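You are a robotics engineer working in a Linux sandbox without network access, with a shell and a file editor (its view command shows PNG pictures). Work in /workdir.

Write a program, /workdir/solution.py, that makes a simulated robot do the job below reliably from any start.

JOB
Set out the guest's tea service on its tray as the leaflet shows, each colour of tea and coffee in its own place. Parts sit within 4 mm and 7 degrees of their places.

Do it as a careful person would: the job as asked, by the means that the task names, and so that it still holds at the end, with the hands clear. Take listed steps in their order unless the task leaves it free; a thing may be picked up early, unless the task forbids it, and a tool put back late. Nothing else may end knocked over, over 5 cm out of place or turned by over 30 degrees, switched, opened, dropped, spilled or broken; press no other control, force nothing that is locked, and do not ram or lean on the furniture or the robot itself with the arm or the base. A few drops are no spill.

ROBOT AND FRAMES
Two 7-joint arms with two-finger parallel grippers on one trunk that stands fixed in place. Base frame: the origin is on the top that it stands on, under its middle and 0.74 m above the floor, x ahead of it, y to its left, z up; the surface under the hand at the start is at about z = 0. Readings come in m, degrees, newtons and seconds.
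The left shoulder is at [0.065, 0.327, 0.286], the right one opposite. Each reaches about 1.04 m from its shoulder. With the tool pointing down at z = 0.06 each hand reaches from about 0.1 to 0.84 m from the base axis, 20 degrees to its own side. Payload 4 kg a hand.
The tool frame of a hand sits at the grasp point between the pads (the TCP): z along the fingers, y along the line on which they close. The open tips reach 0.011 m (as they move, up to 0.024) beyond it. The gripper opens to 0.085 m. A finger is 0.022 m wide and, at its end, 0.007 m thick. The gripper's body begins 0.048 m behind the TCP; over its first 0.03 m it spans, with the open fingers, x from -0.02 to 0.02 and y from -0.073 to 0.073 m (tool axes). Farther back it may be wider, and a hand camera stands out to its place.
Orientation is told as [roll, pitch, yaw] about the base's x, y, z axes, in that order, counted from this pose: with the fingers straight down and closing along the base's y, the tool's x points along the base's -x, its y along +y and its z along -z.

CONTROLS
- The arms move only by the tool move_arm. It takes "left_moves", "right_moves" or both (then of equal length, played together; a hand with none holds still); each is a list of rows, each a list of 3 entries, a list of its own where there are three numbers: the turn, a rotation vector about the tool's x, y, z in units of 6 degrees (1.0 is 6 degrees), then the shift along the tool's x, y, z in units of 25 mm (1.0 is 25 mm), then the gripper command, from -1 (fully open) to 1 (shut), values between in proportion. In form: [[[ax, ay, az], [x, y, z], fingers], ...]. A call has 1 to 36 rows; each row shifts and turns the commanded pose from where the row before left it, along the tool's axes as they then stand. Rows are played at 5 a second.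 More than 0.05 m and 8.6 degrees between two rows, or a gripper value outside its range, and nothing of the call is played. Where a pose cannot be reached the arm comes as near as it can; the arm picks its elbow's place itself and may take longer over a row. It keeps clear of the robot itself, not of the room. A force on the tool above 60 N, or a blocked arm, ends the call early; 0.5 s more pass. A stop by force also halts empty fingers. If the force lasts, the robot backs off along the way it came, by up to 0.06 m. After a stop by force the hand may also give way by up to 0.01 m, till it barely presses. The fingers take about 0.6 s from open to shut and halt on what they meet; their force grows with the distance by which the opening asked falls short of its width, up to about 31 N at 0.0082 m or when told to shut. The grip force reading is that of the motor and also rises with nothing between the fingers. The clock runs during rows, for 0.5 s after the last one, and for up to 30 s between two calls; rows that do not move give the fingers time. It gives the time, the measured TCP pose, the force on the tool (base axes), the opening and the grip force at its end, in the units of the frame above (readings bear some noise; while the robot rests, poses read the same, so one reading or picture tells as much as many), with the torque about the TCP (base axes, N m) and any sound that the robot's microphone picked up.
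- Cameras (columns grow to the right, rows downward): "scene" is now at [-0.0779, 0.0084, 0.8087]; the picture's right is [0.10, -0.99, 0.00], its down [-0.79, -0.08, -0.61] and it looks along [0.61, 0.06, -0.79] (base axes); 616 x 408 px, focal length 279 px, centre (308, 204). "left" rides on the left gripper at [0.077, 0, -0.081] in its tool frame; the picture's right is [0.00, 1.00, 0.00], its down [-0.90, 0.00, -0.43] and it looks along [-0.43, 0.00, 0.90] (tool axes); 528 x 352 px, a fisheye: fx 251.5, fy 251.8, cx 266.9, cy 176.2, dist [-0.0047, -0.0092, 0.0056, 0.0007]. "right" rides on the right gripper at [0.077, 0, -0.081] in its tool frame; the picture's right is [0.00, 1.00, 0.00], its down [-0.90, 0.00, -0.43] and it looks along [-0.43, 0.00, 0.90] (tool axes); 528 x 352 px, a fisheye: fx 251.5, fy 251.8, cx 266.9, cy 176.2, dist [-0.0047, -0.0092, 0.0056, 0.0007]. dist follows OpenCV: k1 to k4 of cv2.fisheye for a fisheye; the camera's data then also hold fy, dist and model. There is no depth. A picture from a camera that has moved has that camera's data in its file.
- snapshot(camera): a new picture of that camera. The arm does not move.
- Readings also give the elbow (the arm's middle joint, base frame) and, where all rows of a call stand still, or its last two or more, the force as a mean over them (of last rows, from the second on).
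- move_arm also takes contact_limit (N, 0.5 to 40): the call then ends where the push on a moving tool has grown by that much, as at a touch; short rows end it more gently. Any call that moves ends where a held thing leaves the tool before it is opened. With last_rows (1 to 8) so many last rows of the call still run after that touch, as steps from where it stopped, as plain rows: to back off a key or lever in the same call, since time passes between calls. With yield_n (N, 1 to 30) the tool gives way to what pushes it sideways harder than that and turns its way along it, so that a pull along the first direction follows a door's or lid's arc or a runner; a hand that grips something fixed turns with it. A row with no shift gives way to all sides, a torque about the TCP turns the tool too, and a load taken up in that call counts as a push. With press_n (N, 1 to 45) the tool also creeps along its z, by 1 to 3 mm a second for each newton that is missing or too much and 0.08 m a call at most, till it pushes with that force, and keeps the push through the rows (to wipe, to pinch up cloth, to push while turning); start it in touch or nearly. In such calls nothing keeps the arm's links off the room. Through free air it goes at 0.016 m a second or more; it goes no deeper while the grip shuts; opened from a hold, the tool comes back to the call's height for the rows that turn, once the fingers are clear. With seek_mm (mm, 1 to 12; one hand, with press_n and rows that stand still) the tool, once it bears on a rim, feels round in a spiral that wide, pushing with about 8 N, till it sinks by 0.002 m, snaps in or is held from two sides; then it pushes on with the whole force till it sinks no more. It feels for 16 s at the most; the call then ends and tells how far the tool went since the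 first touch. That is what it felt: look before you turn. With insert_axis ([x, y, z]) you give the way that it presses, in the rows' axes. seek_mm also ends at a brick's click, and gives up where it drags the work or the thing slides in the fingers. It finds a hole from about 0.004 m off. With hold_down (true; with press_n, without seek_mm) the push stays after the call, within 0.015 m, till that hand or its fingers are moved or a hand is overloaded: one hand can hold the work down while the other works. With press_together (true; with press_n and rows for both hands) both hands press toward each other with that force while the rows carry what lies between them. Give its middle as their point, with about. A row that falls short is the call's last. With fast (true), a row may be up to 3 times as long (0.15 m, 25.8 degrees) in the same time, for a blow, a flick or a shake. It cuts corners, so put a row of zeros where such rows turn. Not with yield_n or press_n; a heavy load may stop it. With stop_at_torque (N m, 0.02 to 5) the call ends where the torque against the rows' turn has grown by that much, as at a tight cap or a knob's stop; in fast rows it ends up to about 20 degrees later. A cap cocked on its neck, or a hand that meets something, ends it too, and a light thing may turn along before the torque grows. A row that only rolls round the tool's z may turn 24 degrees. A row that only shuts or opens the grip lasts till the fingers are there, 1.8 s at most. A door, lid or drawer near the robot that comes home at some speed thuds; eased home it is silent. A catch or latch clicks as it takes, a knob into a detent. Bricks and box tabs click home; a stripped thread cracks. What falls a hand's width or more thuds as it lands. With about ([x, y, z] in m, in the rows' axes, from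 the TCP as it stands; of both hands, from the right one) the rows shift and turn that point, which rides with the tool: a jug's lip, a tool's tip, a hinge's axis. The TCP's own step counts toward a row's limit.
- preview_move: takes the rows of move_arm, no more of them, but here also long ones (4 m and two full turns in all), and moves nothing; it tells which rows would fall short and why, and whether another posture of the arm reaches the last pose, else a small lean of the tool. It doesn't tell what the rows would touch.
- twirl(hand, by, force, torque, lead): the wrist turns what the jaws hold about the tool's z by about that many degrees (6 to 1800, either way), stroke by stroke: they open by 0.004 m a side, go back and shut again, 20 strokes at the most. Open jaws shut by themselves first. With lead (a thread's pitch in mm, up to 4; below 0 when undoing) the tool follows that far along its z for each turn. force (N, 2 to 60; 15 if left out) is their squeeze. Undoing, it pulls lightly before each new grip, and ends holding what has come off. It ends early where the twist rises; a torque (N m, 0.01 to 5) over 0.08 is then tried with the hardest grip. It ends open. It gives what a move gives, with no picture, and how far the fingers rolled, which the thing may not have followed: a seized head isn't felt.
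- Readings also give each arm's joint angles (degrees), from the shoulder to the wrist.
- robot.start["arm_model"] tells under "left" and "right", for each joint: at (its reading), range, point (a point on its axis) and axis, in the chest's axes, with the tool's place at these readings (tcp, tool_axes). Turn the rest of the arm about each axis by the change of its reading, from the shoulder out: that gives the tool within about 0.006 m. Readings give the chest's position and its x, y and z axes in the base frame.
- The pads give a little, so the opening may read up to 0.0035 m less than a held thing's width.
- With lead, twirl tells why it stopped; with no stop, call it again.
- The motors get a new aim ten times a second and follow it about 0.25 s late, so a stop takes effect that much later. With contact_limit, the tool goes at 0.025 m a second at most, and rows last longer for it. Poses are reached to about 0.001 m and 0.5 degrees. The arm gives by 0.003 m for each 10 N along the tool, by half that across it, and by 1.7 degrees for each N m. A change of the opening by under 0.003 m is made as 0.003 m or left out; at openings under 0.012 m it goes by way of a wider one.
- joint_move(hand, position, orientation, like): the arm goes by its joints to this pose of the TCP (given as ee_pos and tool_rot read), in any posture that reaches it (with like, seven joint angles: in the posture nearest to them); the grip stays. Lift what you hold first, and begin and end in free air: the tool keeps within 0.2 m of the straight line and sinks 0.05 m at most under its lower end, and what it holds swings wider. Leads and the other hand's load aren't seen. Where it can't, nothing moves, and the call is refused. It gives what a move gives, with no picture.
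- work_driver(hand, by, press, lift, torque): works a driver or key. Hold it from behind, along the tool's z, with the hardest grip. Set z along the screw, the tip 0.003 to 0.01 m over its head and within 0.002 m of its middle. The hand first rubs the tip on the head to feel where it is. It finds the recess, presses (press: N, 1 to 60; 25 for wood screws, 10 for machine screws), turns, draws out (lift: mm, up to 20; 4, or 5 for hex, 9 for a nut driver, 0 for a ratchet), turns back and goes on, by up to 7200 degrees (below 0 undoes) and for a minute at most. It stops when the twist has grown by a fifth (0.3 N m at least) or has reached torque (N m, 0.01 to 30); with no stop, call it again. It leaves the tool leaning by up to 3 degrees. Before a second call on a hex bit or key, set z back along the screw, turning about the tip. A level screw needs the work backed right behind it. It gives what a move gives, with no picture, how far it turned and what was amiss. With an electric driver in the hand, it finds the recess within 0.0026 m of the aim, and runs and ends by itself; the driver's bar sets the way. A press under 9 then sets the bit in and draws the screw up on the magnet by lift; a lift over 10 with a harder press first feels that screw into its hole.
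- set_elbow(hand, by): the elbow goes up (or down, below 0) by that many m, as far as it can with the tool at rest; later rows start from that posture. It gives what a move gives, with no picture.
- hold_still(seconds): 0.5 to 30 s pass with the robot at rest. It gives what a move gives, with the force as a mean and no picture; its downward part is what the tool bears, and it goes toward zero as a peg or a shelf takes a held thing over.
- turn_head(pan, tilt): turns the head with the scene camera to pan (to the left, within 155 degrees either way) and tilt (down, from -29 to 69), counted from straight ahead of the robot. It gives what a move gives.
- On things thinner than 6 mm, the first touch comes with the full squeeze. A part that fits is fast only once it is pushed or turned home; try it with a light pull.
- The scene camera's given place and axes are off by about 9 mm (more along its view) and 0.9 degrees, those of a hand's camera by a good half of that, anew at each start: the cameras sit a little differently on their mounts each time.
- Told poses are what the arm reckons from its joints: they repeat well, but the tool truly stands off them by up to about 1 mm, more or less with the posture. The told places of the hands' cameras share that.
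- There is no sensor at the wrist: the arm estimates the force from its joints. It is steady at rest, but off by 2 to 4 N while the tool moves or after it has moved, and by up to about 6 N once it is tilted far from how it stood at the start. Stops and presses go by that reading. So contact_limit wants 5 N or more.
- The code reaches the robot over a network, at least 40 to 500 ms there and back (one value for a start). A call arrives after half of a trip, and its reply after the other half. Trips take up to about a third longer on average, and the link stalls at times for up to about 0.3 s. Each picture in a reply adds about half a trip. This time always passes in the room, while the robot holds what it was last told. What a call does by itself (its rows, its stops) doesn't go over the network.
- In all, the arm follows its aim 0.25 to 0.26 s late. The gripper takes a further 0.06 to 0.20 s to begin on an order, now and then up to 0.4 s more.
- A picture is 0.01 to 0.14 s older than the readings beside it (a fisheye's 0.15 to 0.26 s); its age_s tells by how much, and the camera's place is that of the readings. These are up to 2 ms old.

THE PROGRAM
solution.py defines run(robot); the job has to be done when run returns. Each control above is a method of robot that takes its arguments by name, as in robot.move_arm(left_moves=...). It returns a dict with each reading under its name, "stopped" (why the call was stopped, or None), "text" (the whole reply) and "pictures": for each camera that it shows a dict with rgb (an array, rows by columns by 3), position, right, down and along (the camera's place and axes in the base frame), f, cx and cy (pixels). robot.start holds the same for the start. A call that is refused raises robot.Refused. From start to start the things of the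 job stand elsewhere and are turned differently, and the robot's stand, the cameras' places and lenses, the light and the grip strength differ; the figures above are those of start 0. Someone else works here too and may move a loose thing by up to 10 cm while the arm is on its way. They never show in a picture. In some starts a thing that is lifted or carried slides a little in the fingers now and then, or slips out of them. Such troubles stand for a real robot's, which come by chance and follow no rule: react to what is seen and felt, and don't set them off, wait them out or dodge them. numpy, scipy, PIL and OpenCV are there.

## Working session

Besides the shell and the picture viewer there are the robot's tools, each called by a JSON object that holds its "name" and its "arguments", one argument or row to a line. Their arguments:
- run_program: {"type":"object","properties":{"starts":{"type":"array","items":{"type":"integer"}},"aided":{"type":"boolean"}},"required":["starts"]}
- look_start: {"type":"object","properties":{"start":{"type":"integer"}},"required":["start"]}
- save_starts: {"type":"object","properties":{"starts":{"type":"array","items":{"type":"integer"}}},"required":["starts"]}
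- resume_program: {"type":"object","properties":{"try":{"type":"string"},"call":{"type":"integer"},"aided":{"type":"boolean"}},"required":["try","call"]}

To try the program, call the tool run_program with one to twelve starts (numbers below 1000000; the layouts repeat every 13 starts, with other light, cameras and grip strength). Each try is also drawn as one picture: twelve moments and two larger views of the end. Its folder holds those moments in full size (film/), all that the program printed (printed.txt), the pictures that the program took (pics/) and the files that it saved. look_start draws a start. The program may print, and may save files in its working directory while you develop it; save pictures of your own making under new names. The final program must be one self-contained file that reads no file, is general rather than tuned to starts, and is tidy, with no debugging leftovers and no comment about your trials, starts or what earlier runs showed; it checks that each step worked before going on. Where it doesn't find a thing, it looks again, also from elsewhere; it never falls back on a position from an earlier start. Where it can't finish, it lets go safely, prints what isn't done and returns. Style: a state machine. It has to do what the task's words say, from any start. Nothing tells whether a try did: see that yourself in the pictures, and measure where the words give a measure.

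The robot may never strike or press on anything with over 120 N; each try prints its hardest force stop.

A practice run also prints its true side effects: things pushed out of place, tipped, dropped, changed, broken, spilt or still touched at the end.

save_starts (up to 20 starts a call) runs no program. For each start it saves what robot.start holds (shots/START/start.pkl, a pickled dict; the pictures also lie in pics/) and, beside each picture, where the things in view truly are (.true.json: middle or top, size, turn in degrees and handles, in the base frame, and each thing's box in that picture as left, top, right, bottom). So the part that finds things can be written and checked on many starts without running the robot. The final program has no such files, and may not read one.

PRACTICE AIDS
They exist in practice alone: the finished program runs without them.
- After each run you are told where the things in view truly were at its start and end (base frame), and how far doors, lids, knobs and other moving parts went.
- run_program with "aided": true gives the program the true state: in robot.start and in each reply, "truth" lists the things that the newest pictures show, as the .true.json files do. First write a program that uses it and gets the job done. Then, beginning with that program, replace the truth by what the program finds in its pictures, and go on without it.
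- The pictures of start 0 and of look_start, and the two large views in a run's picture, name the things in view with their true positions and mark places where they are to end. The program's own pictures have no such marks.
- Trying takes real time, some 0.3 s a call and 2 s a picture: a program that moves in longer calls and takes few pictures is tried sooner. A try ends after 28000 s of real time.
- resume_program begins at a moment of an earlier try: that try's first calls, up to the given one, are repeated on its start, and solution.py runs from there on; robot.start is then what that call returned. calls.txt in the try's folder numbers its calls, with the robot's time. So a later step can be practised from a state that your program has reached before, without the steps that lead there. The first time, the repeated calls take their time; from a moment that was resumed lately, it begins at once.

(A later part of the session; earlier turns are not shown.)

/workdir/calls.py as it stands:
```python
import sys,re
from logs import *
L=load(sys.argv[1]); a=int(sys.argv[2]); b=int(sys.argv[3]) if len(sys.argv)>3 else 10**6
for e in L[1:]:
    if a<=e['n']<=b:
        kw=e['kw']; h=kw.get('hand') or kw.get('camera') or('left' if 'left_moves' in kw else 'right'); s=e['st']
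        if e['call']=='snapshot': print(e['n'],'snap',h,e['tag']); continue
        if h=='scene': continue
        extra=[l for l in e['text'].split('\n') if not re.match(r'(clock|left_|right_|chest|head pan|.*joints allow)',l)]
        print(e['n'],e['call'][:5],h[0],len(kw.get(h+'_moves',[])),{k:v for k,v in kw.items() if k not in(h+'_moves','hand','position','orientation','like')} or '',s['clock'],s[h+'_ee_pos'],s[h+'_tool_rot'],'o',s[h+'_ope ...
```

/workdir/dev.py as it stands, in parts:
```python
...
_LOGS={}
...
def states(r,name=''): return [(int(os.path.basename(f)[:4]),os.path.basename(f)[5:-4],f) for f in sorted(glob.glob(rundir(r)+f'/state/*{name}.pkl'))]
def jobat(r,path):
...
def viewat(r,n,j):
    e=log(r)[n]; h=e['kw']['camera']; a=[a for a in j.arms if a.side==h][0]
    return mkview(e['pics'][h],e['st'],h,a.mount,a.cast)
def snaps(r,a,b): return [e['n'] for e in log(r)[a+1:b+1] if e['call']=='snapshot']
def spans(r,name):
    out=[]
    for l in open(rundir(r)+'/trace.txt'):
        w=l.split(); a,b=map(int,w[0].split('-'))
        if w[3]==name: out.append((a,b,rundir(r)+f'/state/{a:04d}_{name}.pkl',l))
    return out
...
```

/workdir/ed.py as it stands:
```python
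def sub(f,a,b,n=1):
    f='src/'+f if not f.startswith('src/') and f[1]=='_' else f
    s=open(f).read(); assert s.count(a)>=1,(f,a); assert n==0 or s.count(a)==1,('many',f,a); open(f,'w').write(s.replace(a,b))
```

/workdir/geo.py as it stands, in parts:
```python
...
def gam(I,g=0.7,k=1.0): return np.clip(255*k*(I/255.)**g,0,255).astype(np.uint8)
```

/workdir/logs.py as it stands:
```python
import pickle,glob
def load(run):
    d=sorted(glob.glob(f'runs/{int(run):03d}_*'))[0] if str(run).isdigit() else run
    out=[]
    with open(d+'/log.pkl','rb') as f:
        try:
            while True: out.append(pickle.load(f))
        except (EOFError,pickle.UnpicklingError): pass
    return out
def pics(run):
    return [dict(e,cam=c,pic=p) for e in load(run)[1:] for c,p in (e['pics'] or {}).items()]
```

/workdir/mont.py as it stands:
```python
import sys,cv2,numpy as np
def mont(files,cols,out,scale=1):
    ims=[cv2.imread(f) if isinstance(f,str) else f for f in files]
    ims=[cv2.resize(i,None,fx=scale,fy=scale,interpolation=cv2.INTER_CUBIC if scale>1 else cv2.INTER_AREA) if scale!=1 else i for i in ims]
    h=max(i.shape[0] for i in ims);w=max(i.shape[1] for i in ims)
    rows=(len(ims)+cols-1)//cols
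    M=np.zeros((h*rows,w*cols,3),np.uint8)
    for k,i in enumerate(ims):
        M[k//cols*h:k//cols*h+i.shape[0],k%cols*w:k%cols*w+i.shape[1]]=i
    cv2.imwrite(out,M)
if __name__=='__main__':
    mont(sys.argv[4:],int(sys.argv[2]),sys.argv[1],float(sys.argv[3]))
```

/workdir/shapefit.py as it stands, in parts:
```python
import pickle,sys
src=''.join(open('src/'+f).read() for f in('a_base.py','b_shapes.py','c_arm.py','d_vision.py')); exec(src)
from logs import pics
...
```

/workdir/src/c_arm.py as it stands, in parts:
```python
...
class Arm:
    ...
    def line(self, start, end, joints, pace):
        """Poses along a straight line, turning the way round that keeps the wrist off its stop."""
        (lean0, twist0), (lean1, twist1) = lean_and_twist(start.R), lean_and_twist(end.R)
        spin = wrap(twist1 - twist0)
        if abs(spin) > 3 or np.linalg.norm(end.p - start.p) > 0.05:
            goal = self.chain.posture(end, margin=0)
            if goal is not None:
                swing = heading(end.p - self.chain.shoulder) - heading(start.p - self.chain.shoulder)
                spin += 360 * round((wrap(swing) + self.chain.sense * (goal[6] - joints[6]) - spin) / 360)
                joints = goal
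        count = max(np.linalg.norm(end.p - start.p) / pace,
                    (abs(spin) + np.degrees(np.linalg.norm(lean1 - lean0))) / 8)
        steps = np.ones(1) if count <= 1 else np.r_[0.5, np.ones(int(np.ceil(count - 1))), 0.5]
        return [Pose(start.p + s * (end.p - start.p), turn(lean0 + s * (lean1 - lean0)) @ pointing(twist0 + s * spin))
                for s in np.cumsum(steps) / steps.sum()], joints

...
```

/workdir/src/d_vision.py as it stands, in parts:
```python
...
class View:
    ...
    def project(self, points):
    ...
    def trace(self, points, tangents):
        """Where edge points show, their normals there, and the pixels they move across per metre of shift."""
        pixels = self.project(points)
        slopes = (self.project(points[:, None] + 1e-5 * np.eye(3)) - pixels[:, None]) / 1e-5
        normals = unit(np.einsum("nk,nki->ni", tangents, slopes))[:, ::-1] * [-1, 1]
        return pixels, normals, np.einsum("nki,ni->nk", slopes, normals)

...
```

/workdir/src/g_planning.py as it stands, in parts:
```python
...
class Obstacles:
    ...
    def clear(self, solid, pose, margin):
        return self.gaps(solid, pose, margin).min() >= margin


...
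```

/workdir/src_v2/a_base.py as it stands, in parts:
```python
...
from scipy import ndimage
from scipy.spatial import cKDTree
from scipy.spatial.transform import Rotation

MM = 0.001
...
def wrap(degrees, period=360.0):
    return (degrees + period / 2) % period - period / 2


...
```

```bash
cd /workdir && python3 calls.py runs/021_start1 66 70 2>&1 | cut -c1-600; cat dev.sh; cat dev.py | head -120
```

```text
66 snap left verify:cup
67 move_ l 33  447.9 [0.4784, 0.0105, 0.1738] [44.3, -6.9, -128.0] o 0.0852 0.0 F [1.4, -0.5, -2.2]   
68 move_ l 13  449.3 [0.4785, 0.0097, 0.1775] [44.5, 4.9, -139.9] o 0.0852 0.0 F [1.1, -0.7, -1.4]   left hand out of reach, approached as far as the arm can: row 3 (row 3: joint 6, 7 at its end (1 is at the shoulder); short by 0.002 m and 7.0 degrees)
69 move_ l 1  450.4 [0.4784, 0.0091, 0.2004] [44.6, 4.8, -139.9] o 0.0852 0.0 F [1.5, -1.0, -2.2]   
70 move_ l 3  451.6 [0.4781, 0.0098, 0.2506] [44.5, 4.8, -139.9] o 0.0852 0.1 F [0.9, -1.3, -2.7]   
#!/bin/bash
cd /workdir; ./build.sh devser.py "$@" devwrap.py && python -c "import solution" && echo built
import pickle,sys,glob,os,json,time
exec(''.join(open(f).read() for f in sorted(glob.glob('src/*.py'))))
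from logs import pics,load
from mont import mont
from geo import gam,hit
np.set_printoptions(precision=4,suppress=True,linewidth=200)
def toolpose(s,h): return Pose(s[h+'_ee_pos'],Rotation.from_euler('xyz',s[h+'_tool_rot'],degrees=True).as_matrix()@DOWN)
exec(open('devser.py').read())
from types import SimpleNamespace as NS
def mkview(pic,st,h,mount=None,cast=np.zeros(2)):
    v=View(pic,NS(pose=toolpose(st,h),opening=st[h+'_opening'],cast=cast,mount=mount or _NOM,calibrated=mount is not None)); v.picture=pic; v.hand=h; return v
def mk(e,M=None):
    v=mkview(e['pic'],e['st'],e['cam'],M and Pose(*M[e['cam']])); v.tag=e['tag']; v.n=e['n']; return v
SURV=['runs/013_start1']+sorted(glob.glob('runs/014_*'))
def survey(d):
    "views, tray, truth of a survey run"
    P=[p for p in pics(d) if p['call']=='snapshot']
    T={}
    for e in load(d)[1:]:
        for t in e['st'].get('truth') or []: T[(t['name'],tuple(t['centre']))]=t
    c=d+'/cal2.pkl'
    if not os.path.exists(c):
        t=[t for t in T.values() if t['name']=='tea tray'][0]; M={}; TR={}
        for h in('right','left'):
            V=[mk(p) for p in P if p['cam']==h]; m,f=calibrate(V,_NOM,level(*t['centre'][:2],0,t['yaw']-90)); M[h]=(m.p,m.R); TR[h]=(f.pose.p,f.pose.R)
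            print(d,h,round(f.support,2),((f.pose.p[:2]-t['centre'][:2])/MM).round(1),round(f.pose.yaw,2),m.p/MM)
        pickle.dump((M,TR),open(c,'wb'))
    M,TR=pickle.load(open(c,'rb'))
    V=[mk(p,M) for p in P]; tray=Pose(*TR['left'])
    for h in M:
        c=colour_cast([v for v in V if v.hand==h and v.tag=='cal'],tray)
        for v in V:
            if v.hand==h: v.cast=c
    return V,tray,list(T.values())
def draw(v,items,scale=2,g=.7):
    I=cv2.resize(gam(v.picture['rgb'][:,:,::-1],g),None,fx=scale,fy=scale,interpolation=cv2.INTER_CUBIC)
    for S,P,*name in items:
        p,_=visible_outline(S,P,v)
        for q in (v.project(P(S.middle))[None] if 0 else v.project(p)): cv2.circle(I,tuple(((q+.5)*scale-.5).round().astype(int).tolist()),1,(0,0,255),-1)
        if name and len(p): cv2.putText(I,name[0],tuple((v.project(p).max(0)*scale).astype(int).tolist()),0,.4,(0,0,0))
    return I
def crop(v,S,P,size=200,dots=True):
    p,t=S.outline(P.inverse(v.eye)); px=v.project(P(p)); c=(px.min(0)+px.max(0))/2; h=(px.max(0)-px.min(0)).max()*.75; s=size/2/h
    im=cv2.warpAffine(gam(v.picture['rgb'][:,:,::-1]),np.array([[s,0,size/2-c[0]*s],[0,s,size/2-c[1]*s]]),(size,size),flags=cv2.INTER_CUBIC)
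    if dots:
        for q in (px-c)*s+size/2: cv2.circle(im,tuple(int(round(a)) for a in q),1,(0,0,255),-1)
    return im
def rundir(r): return sorted(glob.glob(f'runs/{int(r):03d}_*'))[0] if str(r).isdigit() else ('runs/'+r if not r.startswith('runs/') else r)
_LOGS={}
def log(r):
    d=rundir(r)
    if d not in _LOGS: _LOGS[d]=load(d)
    return _LOGS[d]
def states(r,name=''): return [(int(os.path.basename(f)[:4]),os.path.basename(f)[5:-4],f) for f in sorted(glob.glob(rundir(r)+f'/state/*{name}.pkl'))]
def jobat(r,path):
    L=log(r); n=int(os.path.basename(path)[:4])
    class Rb: start=dict(L[0]['start'])
    if 'arm_model' not in Rb.start: Rb.start['arm_model']=load(16)[0]['start']['arm_model']
    j=_restore(Job(Rb),path)
    if j.table and not j.bystanders and int(rundir(r)[5:8])<20: j.bystanders=[Thing(k,j.tray@P) for k,P in zip(BYSTANDERS,(level(-.016,-.547,0),level(.162,-.501,0,95),level(.162,-.595,0)))]
    if n: j.rig.readings.update(L[n]['st'])
    if int(rundir(r)[5:8])<18 and j.table:
        for a in j.arms: a.mount=Pose(*recal(r,j.tray)[a.side])
    return j
def viewat(r,n,j):
    e=log(r)[n]; h=e['kw']['camera']; a=[a for a in j.arms if a.side==h][0]
    return mkview(e['pics'][h],e['st'],h,a.mount,a.cast)
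def snaps(r,a,b): return [e['n'] for e in log(r)[a+1:b+1] if e['call']=='snapshot']
def spans(r,name):
    out=[]
    for l in open(rundir(r)+'/trace.txt'):
        w=l.split(); a,b=map(int,w[0].split('-'))
        if w[3]==name: out.append((a,b,rundir(r)+f'/state/{a:04d}_{name}.pkl',l))
    return out
def recal(r,tray):
    c=rundir(r)+'/cal2.pkl'
    if not os.path.exists(c):
        a,b,_,_=spans(r,'survey')[0]; M={}
        for h in('left','right'):
            V=[mkview(log(r)[n]['pics'][h],log(r)[n]['st'],h) for n in snaps(r,a,b) if log(r)[n]['kw']['camera']==h]
            m,f=calibrate(V,_NOM,tray); M[h]=(m.p,m.R); print('recal',r,h,f.support,f.pose.p-tray.p)
        pickle.dump(M,open(c,'wb'))
    return pickle.load(open(c,'rb'))
def show(r,ns,items=lambda j,v:[],st=None,cols=3,scale=1.25,out='v/a.png'):
    ims=[]; S=states(r)
    for n in ns:
        f=st or [s for s in S if s[0]<n][-1][2]; j=jobat(r,f); v=viewat(r,n,j); I=draw(v,items(j,v),scale); cv2.putText(I,str(n),(5,20),0,.7,(0,0,255),2); ims.append(I)
    while len(ims)%cols: ims.append(ims[0]*0)
    cv2.imwrite(out,np.vstack([np.hstack(ims[i:i+cols]) for i in range(0,len(ims),cols)]))
def planinfo(r,f):
    j=jobat(r,f); p=j.plan; th=p.thing; T=th.pose@p.grip; G=p.goal@p.grip
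    d=lambda P:f'{P.p.round(3)} z{P.R[:,2].round(2)} x{P.R[:,0].round(2)}'
    print(os.path.basename(f),p.arm.side,'cost',round(p.cost,1),'open',p.taking,p.leaving,'place',bool(p.place),'\n  part',d(th.pose),'\n  goal',d(p.goal),'\n  tool',d(T),'\n  toolgoal',d(G),'\n  grip',(p.grip.p/MM).round(),p.grip.R[:,2].round(2),p.grip.R[:,1].round(2))
```

```bash
cd /workdir && python3 calls.py runs/021_start1 56 74 q 2>&1 | cut -c1-260
```

```text
56 move_ l 3  419.6 [0.5495, 0.0065, 0.0398] [-9.6, -39.7, 37.7] o 0.056 16.5 F [1.5, -2.7, 0.9] [56, 53, 6, 95, 62, 40, 40]  
57 move_ l 4  421.0 [0.5494, 0.0104, 0.052] [-9.5, -39.6, 37.7] o 0.056 16.8 F [0.5, -1.4, -3.7] [56, 51, 6, 96, 62, 40, 42]  
58 move_ l 28  427.3 [0.477, 0.0111, 0.0691] [0.0, 45.0, 134.8] o 0.056 16.3 F [1.0, -0.3, -1.4] [59, 47, 38, 134, 37, -52, -36]  
59 snap left aim:cup
60 move_ l 2  429.3 [0.4778, 0.0107, 0.069] [0.0, 45.0, 134.8] o 0.056 17.0 F [1.1, -0.5, -1.7] [59, 47, 38, 134, 37, -52, -36]  
61 move_ l 23 {'contact_limit': 6.0} 434.3 [0.4782, 0.011, 0.0486] [0.0, 45.0, 134.8] o 0.056 16.6 F [1.1, -0.2, 1.0] [58, 51, 37, 134, 35, -55, -35] stopped in row 22 (left hand): the force on the tool changed by as much as was asked; the commanded pose now l
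62 move_ l 3  435.9 [0.4782, 0.011, 0.0485] [0.0, 45.0, 134.8] o 0.0664 0.1 F [1.2, -0.1, 0.6] [58, 51, 37, 134, 35, -55, -35]  
63 move_ l 4  437.3 [0.4779, 0.0111, 0.0683] [0.0, 45.0, 134.8] o 0.0664 0.0 F [1.6, -0.5, -1.2] [58, 47, 37, 134, 37, -51, -35]  
64 move_ l 3  438.6 [0.4782, 0.0112, 0.104] [0.0, 44.9, 134.8] o 0.0664 0.0 F [1.2, -0.7, -1.2] [59, 40, 38, 133, 42, -45, -38]  
65 move_ l 3  440.0 [0.4783, 0.0111, 0.104] [0.0, 45.0, 134.8] o 0.0852 0.0 F [1.4, -0.7, -1.2] [59, 40, 38, 133, 42, -45, -38]  
66 snap left verify:cup
67 move_ l 33  447.9 [0.4784, 0.0105, 0.1738] [44.3, -6.9, -128.0] o 0.0852 0.0 F [1.4, -0.5, -2.2] [84, 70, 102, 131, 68, -88, 175]  
68 move_ l 13  449.3 [0.4785, 0.0097, 0.1775] [44.5, 4.9, -139.9] o 0.0852 0.0 F [1.1, -0.7, -1.4] [77, 93, 124, 130, 60, -117, 175]  left hand out of reach, approached as far as the arm can: row 3 (row 3: joint 6, 7 at its end (1 is at the shoulder); short by
69 move_ l 1  450.4 [0.4784, 0.0091, 0.2004] [44.6, 4.8, -139.9] o 0.0852 0.0 F [1.5, -1.0, -2.2] [76, 90, 126, 129, 64, -118, 175]  
70 move_ l 3  451.6 [0.4781, 0.0098, 0.2506] [44.5, 4.8, -139.9] o 0.0852 0.1 F [0.9, -1.3, -2.7] [77, 83, 130, 124, 70, -118, 175]  
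71 joint l 0  466.3 [0.4792, 0.0508, 0.2501] [0.2, 0.3, -179.5] o 0.0852 0.2 F [1.2, -1.4, 0.0] [34, 29, 1, 79, 0, 72, -34]  
72 move_ l 7  468.3 [0.4788, 0.0511, 0.1256] [0.1, 0.1, -179.5] o 0.0852 0.1 F [0.6, -0.3, 0.7] [34, 37, 1, 90, 0, 53, -34]  
73 snap left approach:cup
74 move_ l 6  470.4 [0.4796, -0.0295, 0.1254] [0.1, 0.1, -179.5] o 0.0852 0.0 F [1.1, 1.0, 0.4] [41, 42, 1, 79, -1, 59, -40]  
```

```bash
cd /workdir && python3 - <<'E'
from ed import sub
sub('c_arm.py',"""                spin += 360 * round((wrap(swing) + self.chain.sense * (goal[6] - joints[6]) - spin) / 360)
                joints = goal
""","""                excess = wrap(swing) + self.chain.sense * (goal[6] - joints[6]) - spin
                spin += np.copysign(360, excess) * (abs(excess) > 270)
                joints = goal
""")
sub('a_base.py',"from scipy.spatial import cKDTree\n","")
E
grep -n cKDTree src/*.py dev*.py; ./dev.sh
```

```text
built
```

{"name": "run_program", "arguments": {
  "starts": [28,30,32,33]
}}

```text
start 28: the program ran to its end; ended at 905 s after 456 calls; force stops 0; side effects: none; picture: runs/022_start28/film.png
truly, at the start (base frame, m): tea tray middle [0.53, 0.315, 0.017], turned 90.0 degrees; saucer middle [0.448, -0.035, 0.019], turned 90.0 degrees; coffee cup middle [0.676, -0.047, 0.037], turned 90.0 degrees; small water bottle middle [0.252, 0.015, 0.066], turned -56.0 degrees; saucer middle [0.574, -0.035, 0.019], turned 90.0 degrees; coffee cup middle [0.706, 0.16, 0.028], turned -83.0 degrees; small water bottle middle [0.496, 0.086, 0.075], turned -4.0 degrees; welcome card middle [0.59, 0.082, 0.052], turned 90.0 degrees; lower divider middle [0.42, 0.573, 0.025], turned 90.0 degrees; upper divider middle [0.48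, 0.573, 0.029], turned 90.0 degrees; breakfast tea carton middle [0.519, 0.592, 0.034], turned 18.0 degrees; mint tea carton middle [0.477, 0.668, 0.034], turned -174.0 degrees; camomile tea carton middle [0.547, 0.523, 0.034], turned 100.0 degrees; berry tea carton middle [0.548, 0.685, 0.034], turned 90.0 degrees; coffee capsule middle [0.712, 0.736, 0.019], turned -109.0 degrees; coffee capsule middle [0.613, 0.613, 0.023], turned 90.0 degrees
truly, at the end (base frame, m): tea tray middle [0.53, 0.315, 0.017], turned 90.0 degrees; saucer middle [0.597, 0.208, 0.017], turned 120.0 degrees; coffee cup middle [0.598, 0.215, 0.044], turned 90.0 degrees; small water bottle middle [0.456, 0.253, 0.073], turned -12.0 degrees; saucer middle [0.597, 0.318, 0.017], turned 121.0 degrees; coffee cup middle [0.597, 0.325, 0.044], turned 90.0 degrees; small water bottle middle [0.456, 0.187, 0.073], turned 12.0 degrees; welcome card middle [0.45, 0.325, 0.05], turned 90.0 degrees; lower divider middle [0.459, 0.423, 0.024], turned 90.0 degrees; upper divider middle [0.459, 0.423, 0.028], turned 0.0 degrees; breakfast tea carton middle [0.436, 0.401, 0.033], turned 0.0 degrees; mint tea carton middle [0.435, 0.448, 0.033], turned -180.0 degrees; camomile tea carton middle [0.484, 0.399, 0.033], turned 89.0 degrees; berry tea carton middle [0.483, 0.448, 0.033], turned 90.0 degrees; coffee capsule middle [0.631, 0.454, 0.021], turned -47.0 degrees; coffee capsule middle [0.631, 0.401, 0.021], turned 75.0 degrees
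release: the left hand fell short: out of reach
real s 993 cpu 111 calls 456 clock 904.5

start 30: the program ran to its end; ended at 1146 s after 501 calls; force stops 0; side effects: none; picture: runs/022_start30/film.png
truly, at the start (base frame, m): tea tray middle [0.53, 0.315, 0.017], turned 90.0 degrees; saucer middle [0.448, -0.035, 0.019], turned 90.0 degrees; coffee cup middle [0.711, -0.049, 0.037], turned -40.0 degrees; small water bottle middle [0.245, 0.027, 0.066], turned 96.0 degrees; saucer middle [0.574, -0.035, 0.019], turned 90.0 degrees; coffee cup middle [0.676, 0.063, 0.037], turned 90.0 degrees; small water bottle middle [0.51, 0.087, 0.075], turned 90.0 degrees; welcome card middle [0.59, 0.082, 0.052], turned 90.0 degrees; lower divider middle [0.42, 0.573, 0.025], turned 90.0 degrees; upper divider middle [0.48, 0.573, 0.029], turned 90.0 degrees; breakfast tea carton middle [0.548, 0.613, 0.034], turned 90.0 degrees; mint tea carton middle [0.477, 0.667, 0.034], turned -66.0 degrees; camomile tea carton middle [0.548, 0.541, 0.034], turned 90.0 degrees; berry tea carton middle [0.548, 0.685, 0.034], turned 90.0 degrees; coffee capsule middle [0.632, 0.736, 0.019], turned -176.0 degrees; coffee capsule middle [0.613, 0.613, 0.023], turned 90.0 degrees
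truly, at the end (base frame, m): tea tray middle [0.53, 0.315, 0.017], turned 90.0 degrees; saucer middle [0.597, 0.206, 0.017], turned 122.0 degrees; coffee cup middle [0.597, 0.325, 0.044], turned 90.0 degrees; small water bottle middle [0.456, 0.187, 0.073], turned 141.0 degrees; saucer middle [0.597, 0.317, 0.017], turned 120.0 degrees; coffee cup middle [0.597, 0.216, 0.044], turned 90.0 degrees; small water bottle middle [0.456, 0.253, 0.073], turned 105.0 degrees; welcome card middle [0.45, 0.326, 0.05], turned 90.0 degrees; lower divider middle [0.459, 0.423, 0.024], turned 90.0 degrees; upper divider middle [0.46, 0.423, 0.028], turned 0.0 degrees; breakfast tea carton middle [0.436, 0.401, 0.033], turned 90.0 degrees; mint tea carton middle [0.436, 0.448, 0.033], turned -90.0 degrees; camomile tea carton middle [0.483, 0.4, 0.033], turned 90.0 degrees; berry tea carton middle [0.483, 0.448, 0.033], turned 90.0 degrees; coffee capsule middle [0.631, 0.454, 0.021], turned 141.0 degrees; coffee capsule middle [0.632, 0.401, 0.021], turned 60.0 degrees
real s 1192 cpu 121 calls 501 clock 1146.3

start 32: the program ran to its end; ended at 1100 s after 527 calls; force stops 0; side effects: none; picture: runs/022_start32/film.png
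truly, at the start (base frame, m): tea tray middle [0.53, 0.465, 0.017], turned 90.0 degrees; saucer middle [0.448, 0.115, 0.019], turned 90.0 degrees; coffee cup middle [0.728, 0.103, 0.028], turned 133.0 degrees; small water bottle middle [0.425, 0.237, 0.075], turned 90.0 degrees; saucer middle [0.574, 0.115, 0.019], turned 90.0 degrees; coffee cup middle [0.719, 0.355, 0.028], turned -72.0 degrees; small water bottle middle [0.541, 0.238, 0.075], turned -151.0 degrees; welcome card middle [0.59, 0.232, 0.052], turned 90.0 degrees; lower divider middle [0.42, 0.723, 0.025], turned 90.0 degrees; upper divider middle [0.48, 0.723, 0.029], turned 90.0 degrees; breakfast tea carton middle [0.539, 0.756, 0.034], turned -82.0 degrees; mint tea carton middle [0.456, 0.846, 0.034], turned -44.0 degrees; camomile tea carton middle [0.518, 0.688, 0.034], turned 99.0 degrees; berry tea carton middle [0.53, 0.855, 0.034], turned 7.0 degrees; coffee capsule middle [0.715, 0.547, 0.014], turned 56.0 degrees; coffee capsule middle [0.613, 0.763, 0.023], turned 90.0 degrees
truly, at the end (base frame, m): tea tray middle [0.53, 0.465, 0.017], turned 90.0 degrees; saucer middle [0.595, 0.358, 0.017], turned 120.0 degrees; coffee cup middle [0.596, 0.477, 0.044], turned 90.0 degrees; small water bottle middle [0.455, 0.336, 0.073], turned 105.0 degrees; saucer middle [0.596, 0.468, 0.017], turned 120.0 degrees; coffee cup middle [0.596, 0.366, 0.044], turned 90.0 degrees; small water bottle middle [0.455, 0.403, 0.073], turned -136.0 degrees; welcome card middle [0.45, 0.476, 0.05], turned 90.0 degrees; lower divider middle [0.459, 0.573, 0.024], turned 90.0 degrees; upper divider middle [0.458, 0.573, 0.028], turned 0.0 degrees; breakfast tea carton middle [0.435, 0.55, 0.033], turned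 -90.0 degrees; mint tea carton middle [0.435, 0.598, 0.033], turned -90.0 degrees; camomile tea carton middle [0.483, 0.549, 0.033], turned 90.0 degrees; berry tea carton middle [0.482, 0.598, 0.033], turned 0.0 degrees; coffee capsule middle [0.63, 0.605, 0.021], turned 56.0 degrees; coffee capsule middle [0.63, 0.551, 0.021], turned 75.0 degrees
real s 1193 cpu 169 calls 527 clock 1099.9

start 33: the program ran to its end; ended at 1042 s after 452 calls; force stops 0; side effects: none; picture: runs/022_start33/film.png
truly, at the start (base frame, m): tea tray middle [0.53, 0.465, 0.017], turned 90.0 degrees; saucer middle [0.448, 0.115, 0.019], turned 90.0 degrees; coffee cup middle [0.701, 0.058, 0.037], turned -69.0 degrees; small water bottle middle [0.234, 0.122, 0.066], turned -14.0 degrees; saucer middle [0.574, 0.115, 0.019], turned 90.0 degrees; coffee cup middle [0.665, 0.235, 0.037], turned -79.0 degrees; small water bottle middle [0.523, 0.243, 0.075], turned 0.0 degrees; welcome card middle [0.59, 0.232, 0.052], turned 90.0 degrees; lower divider middle [0.42, 0.732, 0.025], turned 90.0 degrees; upper divider middle [0.48, 0.731, 0.029], turned 90.0 degrees; breakfast tea carton middle [0.542, 0.785, 0.034], turned -176.0 degrees; mint tea carton middle [0.446, 0.867, 0.034], turned -125.0 degrees; camomile tea carton middle [0.548, 0.699, 0.034], turned 90.0 degrees; berry tea carton middle [0.518, 0.847, 0.034], turned -48.0 degrees; coffee capsule middle [0.715, 0.377, 0.014], turned 11.0 degrees; coffee capsule middle [0.613, 0.771, 0.023], turned 90.0 degrees
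truly, at the end (base frame, m): tea tray middle [0.53, 0.465, 0.017], turned 90.0 degrees; saucer middle [0.596, 0.356, 0.017], turned 119.0 degrees; coffee cup middle [0.597, 0.477, 0.044], turned 90.0 degrees; small water bottle middle [0.456, 0.403, 0.073], turned 47.0 degrees; saucer middle [0.597, 0.467, 0.017], turned 120.0 degrees; coffee cup middle [0.596, 0.366, 0.044], turned 90.0 degrees; small water bottle middle [0.456, 0.337, 0.073], turned 15.0 degrees; welcome card middle [0.45, 0.475, 0.05], turned 90.0 degrees; lower divider middle [0.46, 0.573, 0.024], turned 90.0 degrees; upper divider middle [0.46, 0.573, 0.028], turned 0.0 degrees; breakfast tea carton middle [0.436, 0.551, 0.033], turned 180.0 degrees; mint tea carton middle [0.435, 0.598, 0.033], turned 180.0 degrees; camomile tea carton middle [0.484, 0.549, 0.033], turned 90.0 degrees; berry tea carton middle [0.483, 0.599, 0.033], turned -90.0 degrees; coffee capsule middle [0.631, 0.551, 0.021], turned 26.0 degrees; coffee capsule middle [0.63, 0.605, 0.021], turned 75.0 degrees
real s 1103 cpu 119 calls 452 clock 1042.3
```

```bash
cd /workdir; ls runs/022_start28 runs/022_start28/film; for s in 28 30 32 33; do echo "== $s"; grep -v -E "(approach -> GRASP|grasp -> CARRY|carry -> AIM|aim -> SEAT|seat -> RELEASE|release -> VERIFY|verify -> CHOOSE|choose -> CHOOSE|choose -> APPROACH)" runs/022_start$s/trace.txt; done
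```

```text
runs/022_start28:
calls.txt
film
film.png
log.pkl
pics
printed.txt
solution.py
state
trace.txt

runs/022_start28/film:
00_0s.png
01_26s.png
02_59s.png
03_85s.png
04_165s.png
05_206s.png
06_298s.png
07_370s.png
08_516s.png
09_642s.png
10_843s.png
11_905s.png
== 28
0-5 t18 cpu2 find_tray -> SURVEY 
5-34 t87 cpu56 survey -> CHOOSE []
265-271 t539 cpu0 approach -> CHOOSE 
289-291 t580 cpu0 release -> TROUBLE the left hand fell short: out of reach 
291-291 t580 cpu0 recover -> CHOOSE 
415-416 t814 cpu1 aim -> CARRY 
448-448 t874 cpu0 choose -> INSPECT 
448-455 t900 cpu1 inspect -> FINISH 
455-456 t904 cpu0 finish -> DONE 
== 30
0-5 t20 cpu2 find_tray -> SURVEY 
5-34 t99 cpu61 survey -> CHOOSE []
47-50 t161 cpu0 seat -> AIM 
72-75 t212 cpu0 seat -> AIM 
259-262 t610 cpu0 grasp -> CHOOSE 
262-262 t610 cpu0 choose -> SEARCH 
262-269 t634 cpu0 search -> CHOOSE []
390-391 t893 cpu0 aim -> FOLLOW_TRAY 
391-393 t896 cpu2 follow_tray -> CARRY 
493-493 t1112 cpu0 choose -> INSPECT 
493-500 t1140 cpu2 inspect -> FINISH 
500-501 t1146 cpu0 finish -> DONE 
== 32
0-5 t20 cpu2 find_tray -> SURVEY 
5-30 t77 cpu77 survey -> CHOOSE ['water bottle']
64-67 t173 cpu0 seat -> AIM 
68-71 t181 cpu0 seat -> AIM 
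130-133 t297 cpu0 grasp -> CHOOSE 
133-133 t297 cpu0 choose -> SEARCH 
133-140 t317 cpu1 search -> CHOOSE ['water bottle']
246-246 t527 cpu1 choose -> STUDY 
246-249 t533 cpu0 study -> CHOOSE 
249-249 t533 cpu1 choose -> DETOUR 
249-249 t533 cpu2 detour -> APPROACH 
249-254 t543 cpu0 approach -> CHOOSE 
254-254 t543 cpu0 choose -> DETOUR 
254-254 t543 cpu1 detour -> APPROACH 
360-360 t730 cpu0 choose -> SURVEY 
360-387 t791 cpu33 survey -> CHOOSE []
519-519 t1068 cpu0 choose -> INSPECT 
519-526 t1095 cpu2 inspect -> FINISH 
526-527 t1100 cpu0 finish -> DONE 
== 33
0-5 t21 cpu2 find_tray -> SURVEY 
5-30 t84 cpu68 survey -> CHOOSE []
64-67 t192 cpu0 seat -> AIM 
327-332 t765 cpu0 approach -> CHOOSE 
444-444 t1009 cpu0 choose -> INSPECT 
444-451 t1037 cpu1 inspect -> FINISH 
451-452 t1042 cpu0 finish -> DONE 
```

View /workdir/runs/022_start28/film.png

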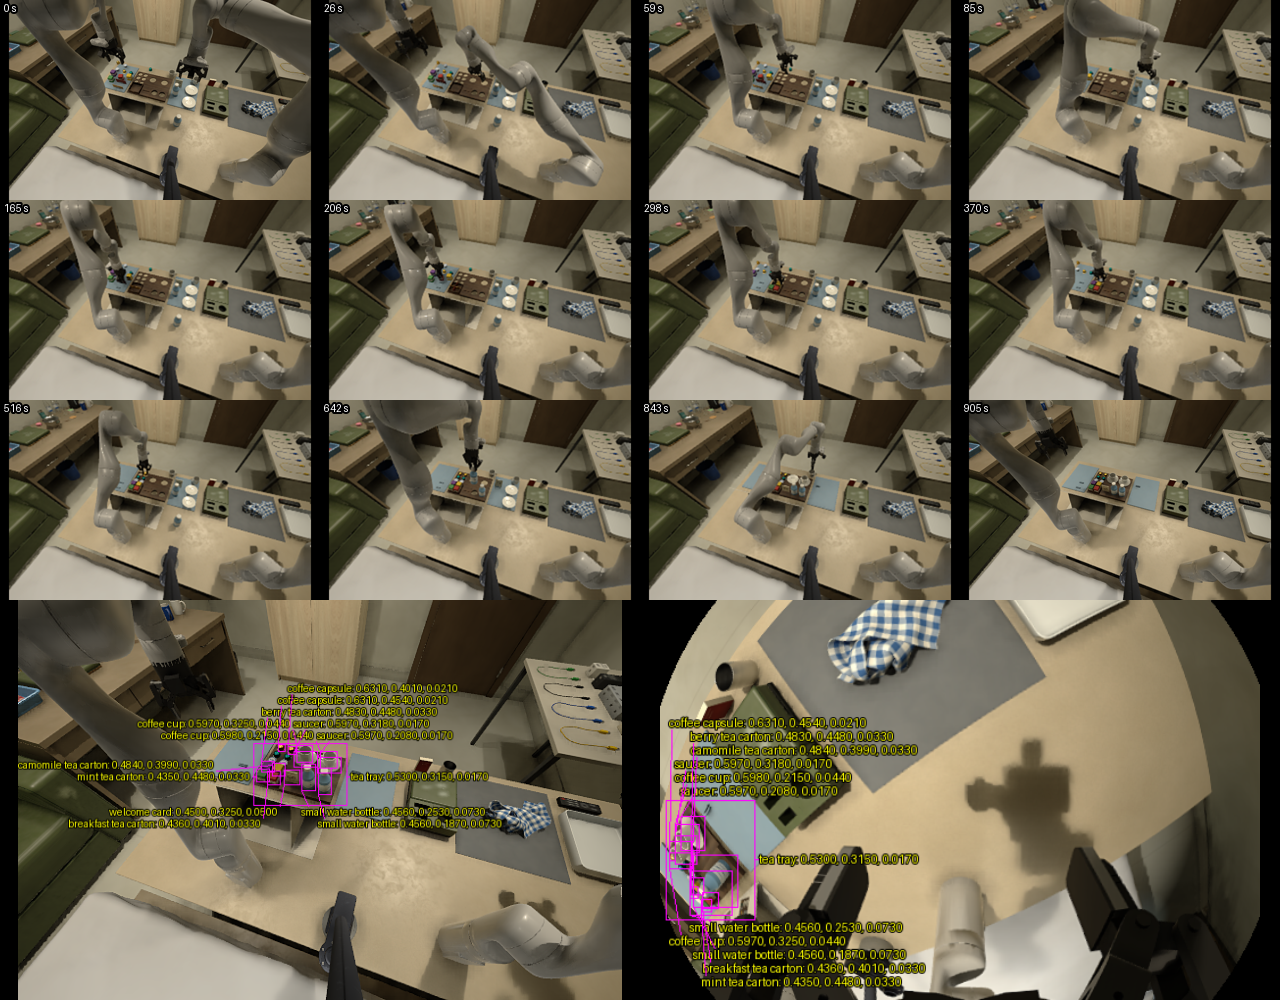

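```bash
cd /workdir && nproc && cat > ends.py <<'E'
# ends.py RUNNO : montage of the last look at the tray of each start
from dev import *
ims=[]
for d in sorted(glob.glob(f'runs/{int(sys.argv[1]):03d}_*')):
    if len(sys.argv)>2 and d.split('start')[1] not in sys.argv[2:]: continue
    r=d[5:]; sp=spans(r,'inspect')
    ns=snaps(r,sp[-1][0],sp[-1][1]) if sp else snaps(r,0,10**6)
    j=jobat(r,sp[-1][2] if sp else states(r)[-1][2]); v=viewat(r,ns[-1],j)
    # top view of the tray from this picture
    W,H=420,330; yy,xx=np.mgrid[:H,:W]
    P=j.tray(np.dstack([(165-yy)*MM,(210-xx)*MM,0*xx+.035]).reshape(-1,3))
    px=v.project(P).reshape(H,W,2).astype(np.float32)
    I=cv2.remap(gam(v.picture['rgb'][:,:,::-1],.7),px[...,0],px[...,1],cv2.INTER_CUBIC); cv2.putText(I,r,(5,16),0,.55,(0,0,255),2); ims.append(I)
    import dev; dev._LOGS.clear()
c=min(4,len(ims)) if len(ims)!=4 else 2
while len(ims)%c: ims.append(ims[0]*0)
cv2.imwrite('v/a.png',np.vstack([np.hstack(ims[i:i+c]) for i in range(0,len(ims),c)]))
E
cat > tr.sh <<'E'
#!/bin/bash
# tr.sh RUNNO : irregular lines of the traces
for d in /workdir/runs/$(printf %03d $1)_*; do echo "== ${d##*/}"; grep -v -E "(approach -> GRASP|grasp -> CARRY|carry -> AIM|aim -> SEAT|seat -> RELEASE|release -> VERIFY|verify -> CHOOSE|choose -> |find_tray -> SURVEY|finish -> DONE|inspect -> FINISH|recover -> CHOOSE)" $d/trace.txt | cut -c1-150; done
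E
chmod +x tr.sh; python3 ends.py 22; cat devwrap.py
```

```text
2

# ---- dev wrapper
import pickle as _pk, time as _tm, traceback as _tb
class _Rec:
    def __init__(s,r):
        s.r=r; s.start=r.start; s.Refused=r.Refused; s.log=[]; s.st=dict(r.start); s.tag=''; s.n=0; s.f=open('log.pkl','wb')
        _pk.dump(dict(start=r.start),s.f)
    def __getattr__(s,name):
        def f(**kw):
            rep=getattr(s.r,name)(**kw); s.n+=1; s.st.update(rep)
            pics=rep.get('pictures') if name=='snapshot' else None
            _pk.dump(dict(n=s.n,call=name,kw=kw,tag=s.tag,pics=pics,stopped=rep.get('stopped'),text=rep.get('text'),st={k:v for k,v in s.st.items() if k not in('pictures','arm_model','text')}),s.f); s.f.flush()
            return rep
        return f
def _wrap(name):
    f=getattr(Job,name)
    def g(self,*a,**k):
        pl=self.plan; REC.tag=name+(':'+pl.thing.kind.name if pl else ''); n0=REC.n; t0=_tm.process_time()
        _save(self,name); out='!'
        try:
            r=f(self,*a,**k); out=r.name; return r
        except Trouble as t: out='TROUBLE '+str(t); raise
        except Exception as t: out='CRASH '+repr(t); _tb.print_exc(); raise
        finally:
            pl=self.plan; x=''
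            if name=='choose' and pl and out=='APPROACH': x=f'{pl.thing.kind.name} {pl.arm.side} cost {pl.cost:.1f} at {pl.thing.middle.round(3)} tilt {pl.thing.pose.tilt:.0f} lean {angle_between((pl.thing.pose@pl.grip).R[:,2],-EZ):.0f},{angle_between((pl.goal@pl.grip).R[:,2],-EZ):.0f} {"" if pl.place else "STAGE"}'
            if name in('survey','search'): x=str([k.name for k in self.missing()])
            with open('trace.txt','a') as o: o.write(f'{n0}-{REC.n} t{REC.st["clock"]:.0f} cpu{_tm.process_time()-t0:.0f} {name} -> {out} {x}\n')
    setattr(Job,name,g)
for _s in State:
    if _s is not State.DONE: _wrap(_s.name.lower())
_run=run
def run(robot):
    global REC
    np.set_printoptions(precision=4,suppress=True,linewidth=200)
    REC=_Rec(robot); t=_tm.time()
    try: _run(REC)
    finally: print('real s',round(_tm.time()-t),'cpu',round(_tm.process_time()),'calls',REC.n,'clock',REC.st['clock'])
```

View /workdir/v/a.png

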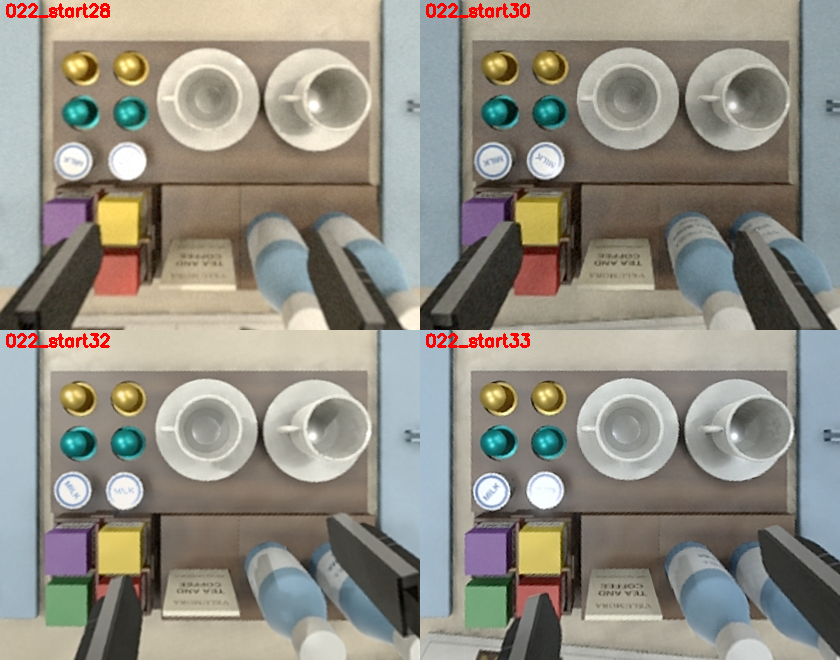

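```bash
cd /workdir && python3 calls.py runs/022_start28 283 295 q | cut -c1-330; echo; python3 calls.py runs/022_start28 410 424 | cut -c1-160; grep -E "choose -> APP" runs/022_start28/trace.txt | cut -c1-140 | tail -9; cat seats.py
```

```text
283 move_ l 4  559.9 [0.7063, 0.7336, 0.0562] [8.7, 12.4, -118.0] o 0.0272 17.7 F [0.7, 0.8, 0.1] [-32, 66, 1, 43, -3, 56, -27]  
284 move_ l 4  562.0 [0.706, 0.7266, 0.0535] [0.0, 30.1, -121.4] o 0.0272 17.7 F [-0.7, 2.0, 1.4] [-18, 60, 16, 65, 6, 31, -40]  
285 move_ l 29  569.2 [0.6363, 0.443, 0.06] [0.1, 29.9, -59.9] o 0.0272 17.9 F [1.1, 0.7, 2.1] [16, 66, 36, 56, -6, 77, -113]  
286 snap left aim:gold capsule
287 move_ l 2  570.7 [0.6371, 0.4409, 0.0572] [0.1, 33.9, -59.9] o 0.0272 17.5 F [1.9, 1.6, 2.0] [16, 69, 37, 52, -4, 81, -115]  
288 move_ l 20 {'contact_limit': 6.0} 574.7 [0.6377, 0.442, 0.0427] [0.1, 33.9, -59.9] o 0.0272 18.4 F [1.9, 1.1, 2.4] [16, 70, 37, 52, -5, 80, -115] stopped in row 17 (left hand): the force on the tool changed by as much as was asked; the commanded pose now lies on the row's line, as far along as the tool got stopped in row 17 
289 move_ l 8 {'contact_limit': 12.0} 576.9 [0.6379, 0.442, 0.0424] [0.5, 34.1, -59.6] o 0.0272 17.6 F [-0.5, 0.2, 13.7] [17, 70, 37, 52, -5, 79, -116]  
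290 move_ l 3  578.6 [0.638, 0.4419, 0.0423] [0.5, 34.2, -59.6] o 0.038 0.1 F [2.5, 1.0, 2.8] [17, 70, 37, 52, -5, 79, -116]  
291 move_ l 4  580.0 [0.6373, 0.4415, 0.055] [0.0, 34.2, -59.9] o 0.038 0.0 F [0.2, 3.7, 0.8] [16, 70, 38, 52, -4, 81, -115]  
292 move_ l 2  581.8 [0.6375, 0.4417, 0.0553] [0.0, 34.3, -59.9] o 0.0852 0.0 F [0.3, 3.8, 1.0] [16, 70, 38, 51, -4, 81, -115]  
293 move_ l 5  583.5 [0.6372, 0.4419, 0.2007] [0.2, 34.1, -59.9] o 0.0852 0.1 F [-0.8, 2.2, 0.3] [15, 60, 39, 44, -1, 96, -109]  
294 joint l 0  590.0 [0.5155, 0.1202, 0.1999] [-0.2, 0.1, 149.9] o 0.0852 0.1 F [0.4, 2.1, 2.7] [24, 31, -1, 84, 0, 64, 5]  
295 move_ l 3  591.2 [0.516, 0.12, 0.1924] [-0.2, 0.1, 149.9] o 0.0852 0.1 F [-0.1, 1.4, 2.3] [24, 32, -1, 85, 0, 63, 5]  

410 move_ l 2  801.6 [0.6767, -0.0569, 0.1004] [0.1, -10.0, -89.7] o 0.07 0.0 F [-0.2, 1.8, 1.7]   
411 move_ l 12 {'contact_limit': 6.0} 804.6 [0.6768, -0.057, 0.0613] [0.1, -10.0, -89.7] o 0.07 0.1 F [-0.2, 2.0, 0.5]   
412 snap left grasp:cup
413 move_ l 3  806.4 [0.6768, -0.0571, 0.0614] [0.1, -10.0, -89.7] o 0.056 31.4 F [-0.2, 1.9, 1.1]   
414 move_ l 4  807.8 [0.6767, -0.0575, 0.0729] [0.1, -10.0, -89.7] o 0.056 31.3 F [-1.1, 2.8, -1.7]   
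415 move_ l 28  814.0 [0.5967, 0.2074, 0.083] [0.1, -10.0, -90.3] o 0.056 30.9 F [-1.5, 0.8, 1.3]   
416 snap left aim:cup
417 move_ l 3  816.5 [0.5967, 0.2074, 0.0957] [0.1, -10.0, -90.3] o 0.056 30.7 F [-0.2, 1.1, -1.1]   
418 move_ l 7  818.5 [0.5968, 0.2052, 0.0785] [0.2, -8.7, -89.7] o 0.056 30.8 F [1.3, 0.1, -0.2]   
419 snap left aim:cup
420 move_ l 2  820.6 [0.5968, 0.2052, 0.0785] [0.2, -8.7, -89.7] o 0.056 31.0 F [1.3, 0.1, -0.2]   
421 move_ l 17 {'contact_limit': 6.0} 824.2 [0.5973, 0.2049, 0.066] [0.2, -8.7, -89.7] o 0.056 30.5 F [1.4, 0.0, 1.7]  stopped in row 15 (left hand): the force 
422 move_ l 3  825.5 [0.5973, 0.2049, 0.066] [0.2, -8.7, -89.7] o 0.066 0.1 F [2.0, 0.1, 1.4]   
423 move_ l 4  826.9 [0.5973, 0.205, 0.0862] [0.2, -8.7, -89.7] o 0.066 0.1 F [1.2, 0.4, 0.0]   
424 move_ l 3  828.1 [0.5973, 0.2052, 0.1209] [0.3, -8.6, -89.7] o 0.066 0.1 F [1.4, 0.4, 0.7]   
265-265 t528 cpu2 choose -> APPROACH gold capsule left cost 2.4 at [0.712 0.734 0.023] tilt 0 lean 20,20 
271-271 t539 cpu2 choose -> APPROACH gold capsule left cost 4.9 at [0.712 0.737 0.021] tilt 19 lean 15,30 
291-291 t580 cpu0 choose -> APPROACH water bottle left cost 0.0 at [0.496 0.085 0.075] tilt 0 lean 0,0 
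313-313 t620 cpu0 choose -> APPROACH water bottle left cost 0.0 at [0.251 0.014 0.066] tilt 0 lean 0,0 
334-334 t659 cpu0 choose -> APPROACH welcome card left cost 0.1 at [0.59  0.081 0.052] tilt 0 lean 0,0 
355-355 t699 cpu2 choose -> APPROACH saucer left cost 1.2 at [ 0.448 -0.035  0.019] tilt 0 lean 0,0 
378-378 t741 cpu1 choose -> APPROACH saucer left cost 1.2 at [ 0.573 -0.035  0.019] tilt 0 lean 0,0 
402-402 t782 cpu4 choose -> APPROACH cup left cost 0.5 at [ 0.675 -0.047  0.037] tilt 0 lean 10,10 
426-426 t830 cpu0 choose -> APPROACH cup left cost 0.6 at [0.706 0.16  0.03 ] tilt 0 lean 0,0 
from dev import *
r=sys.argv[1]; L=log(r)
for (a,b,f,l) in spans(r,'seat'):
    j=jobat(r,f); h=j.arm.side; pl=j.plan; nom=pl.goal@j.held.inverse; o=''
    for e in L[a+1:b+1]:
        if 'contact_limit' in e['kw'] or 'press_n' in e['kw']:
            P=toolpose(e['st'],h); o+=f" | err {((P.p-j.target.p)/MM).round(1)} rot {np.degrees(turn_of(P.R@j.target.R.T)).round(1)} {(e['stopped'] or '')[:7]}"
    gr=(j.held@pl.grip); 
    print(a,pl.thing.kind.name[:8].ljust(8),j.misses,'o',L[a]['st'][h+'_opening'],L[a]['st'][h+'_gripper_force'],'held',(gr.p/MM).round(1),'aim',((j.target.p-nom.p)[:2]/MM).round(1),o)
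```

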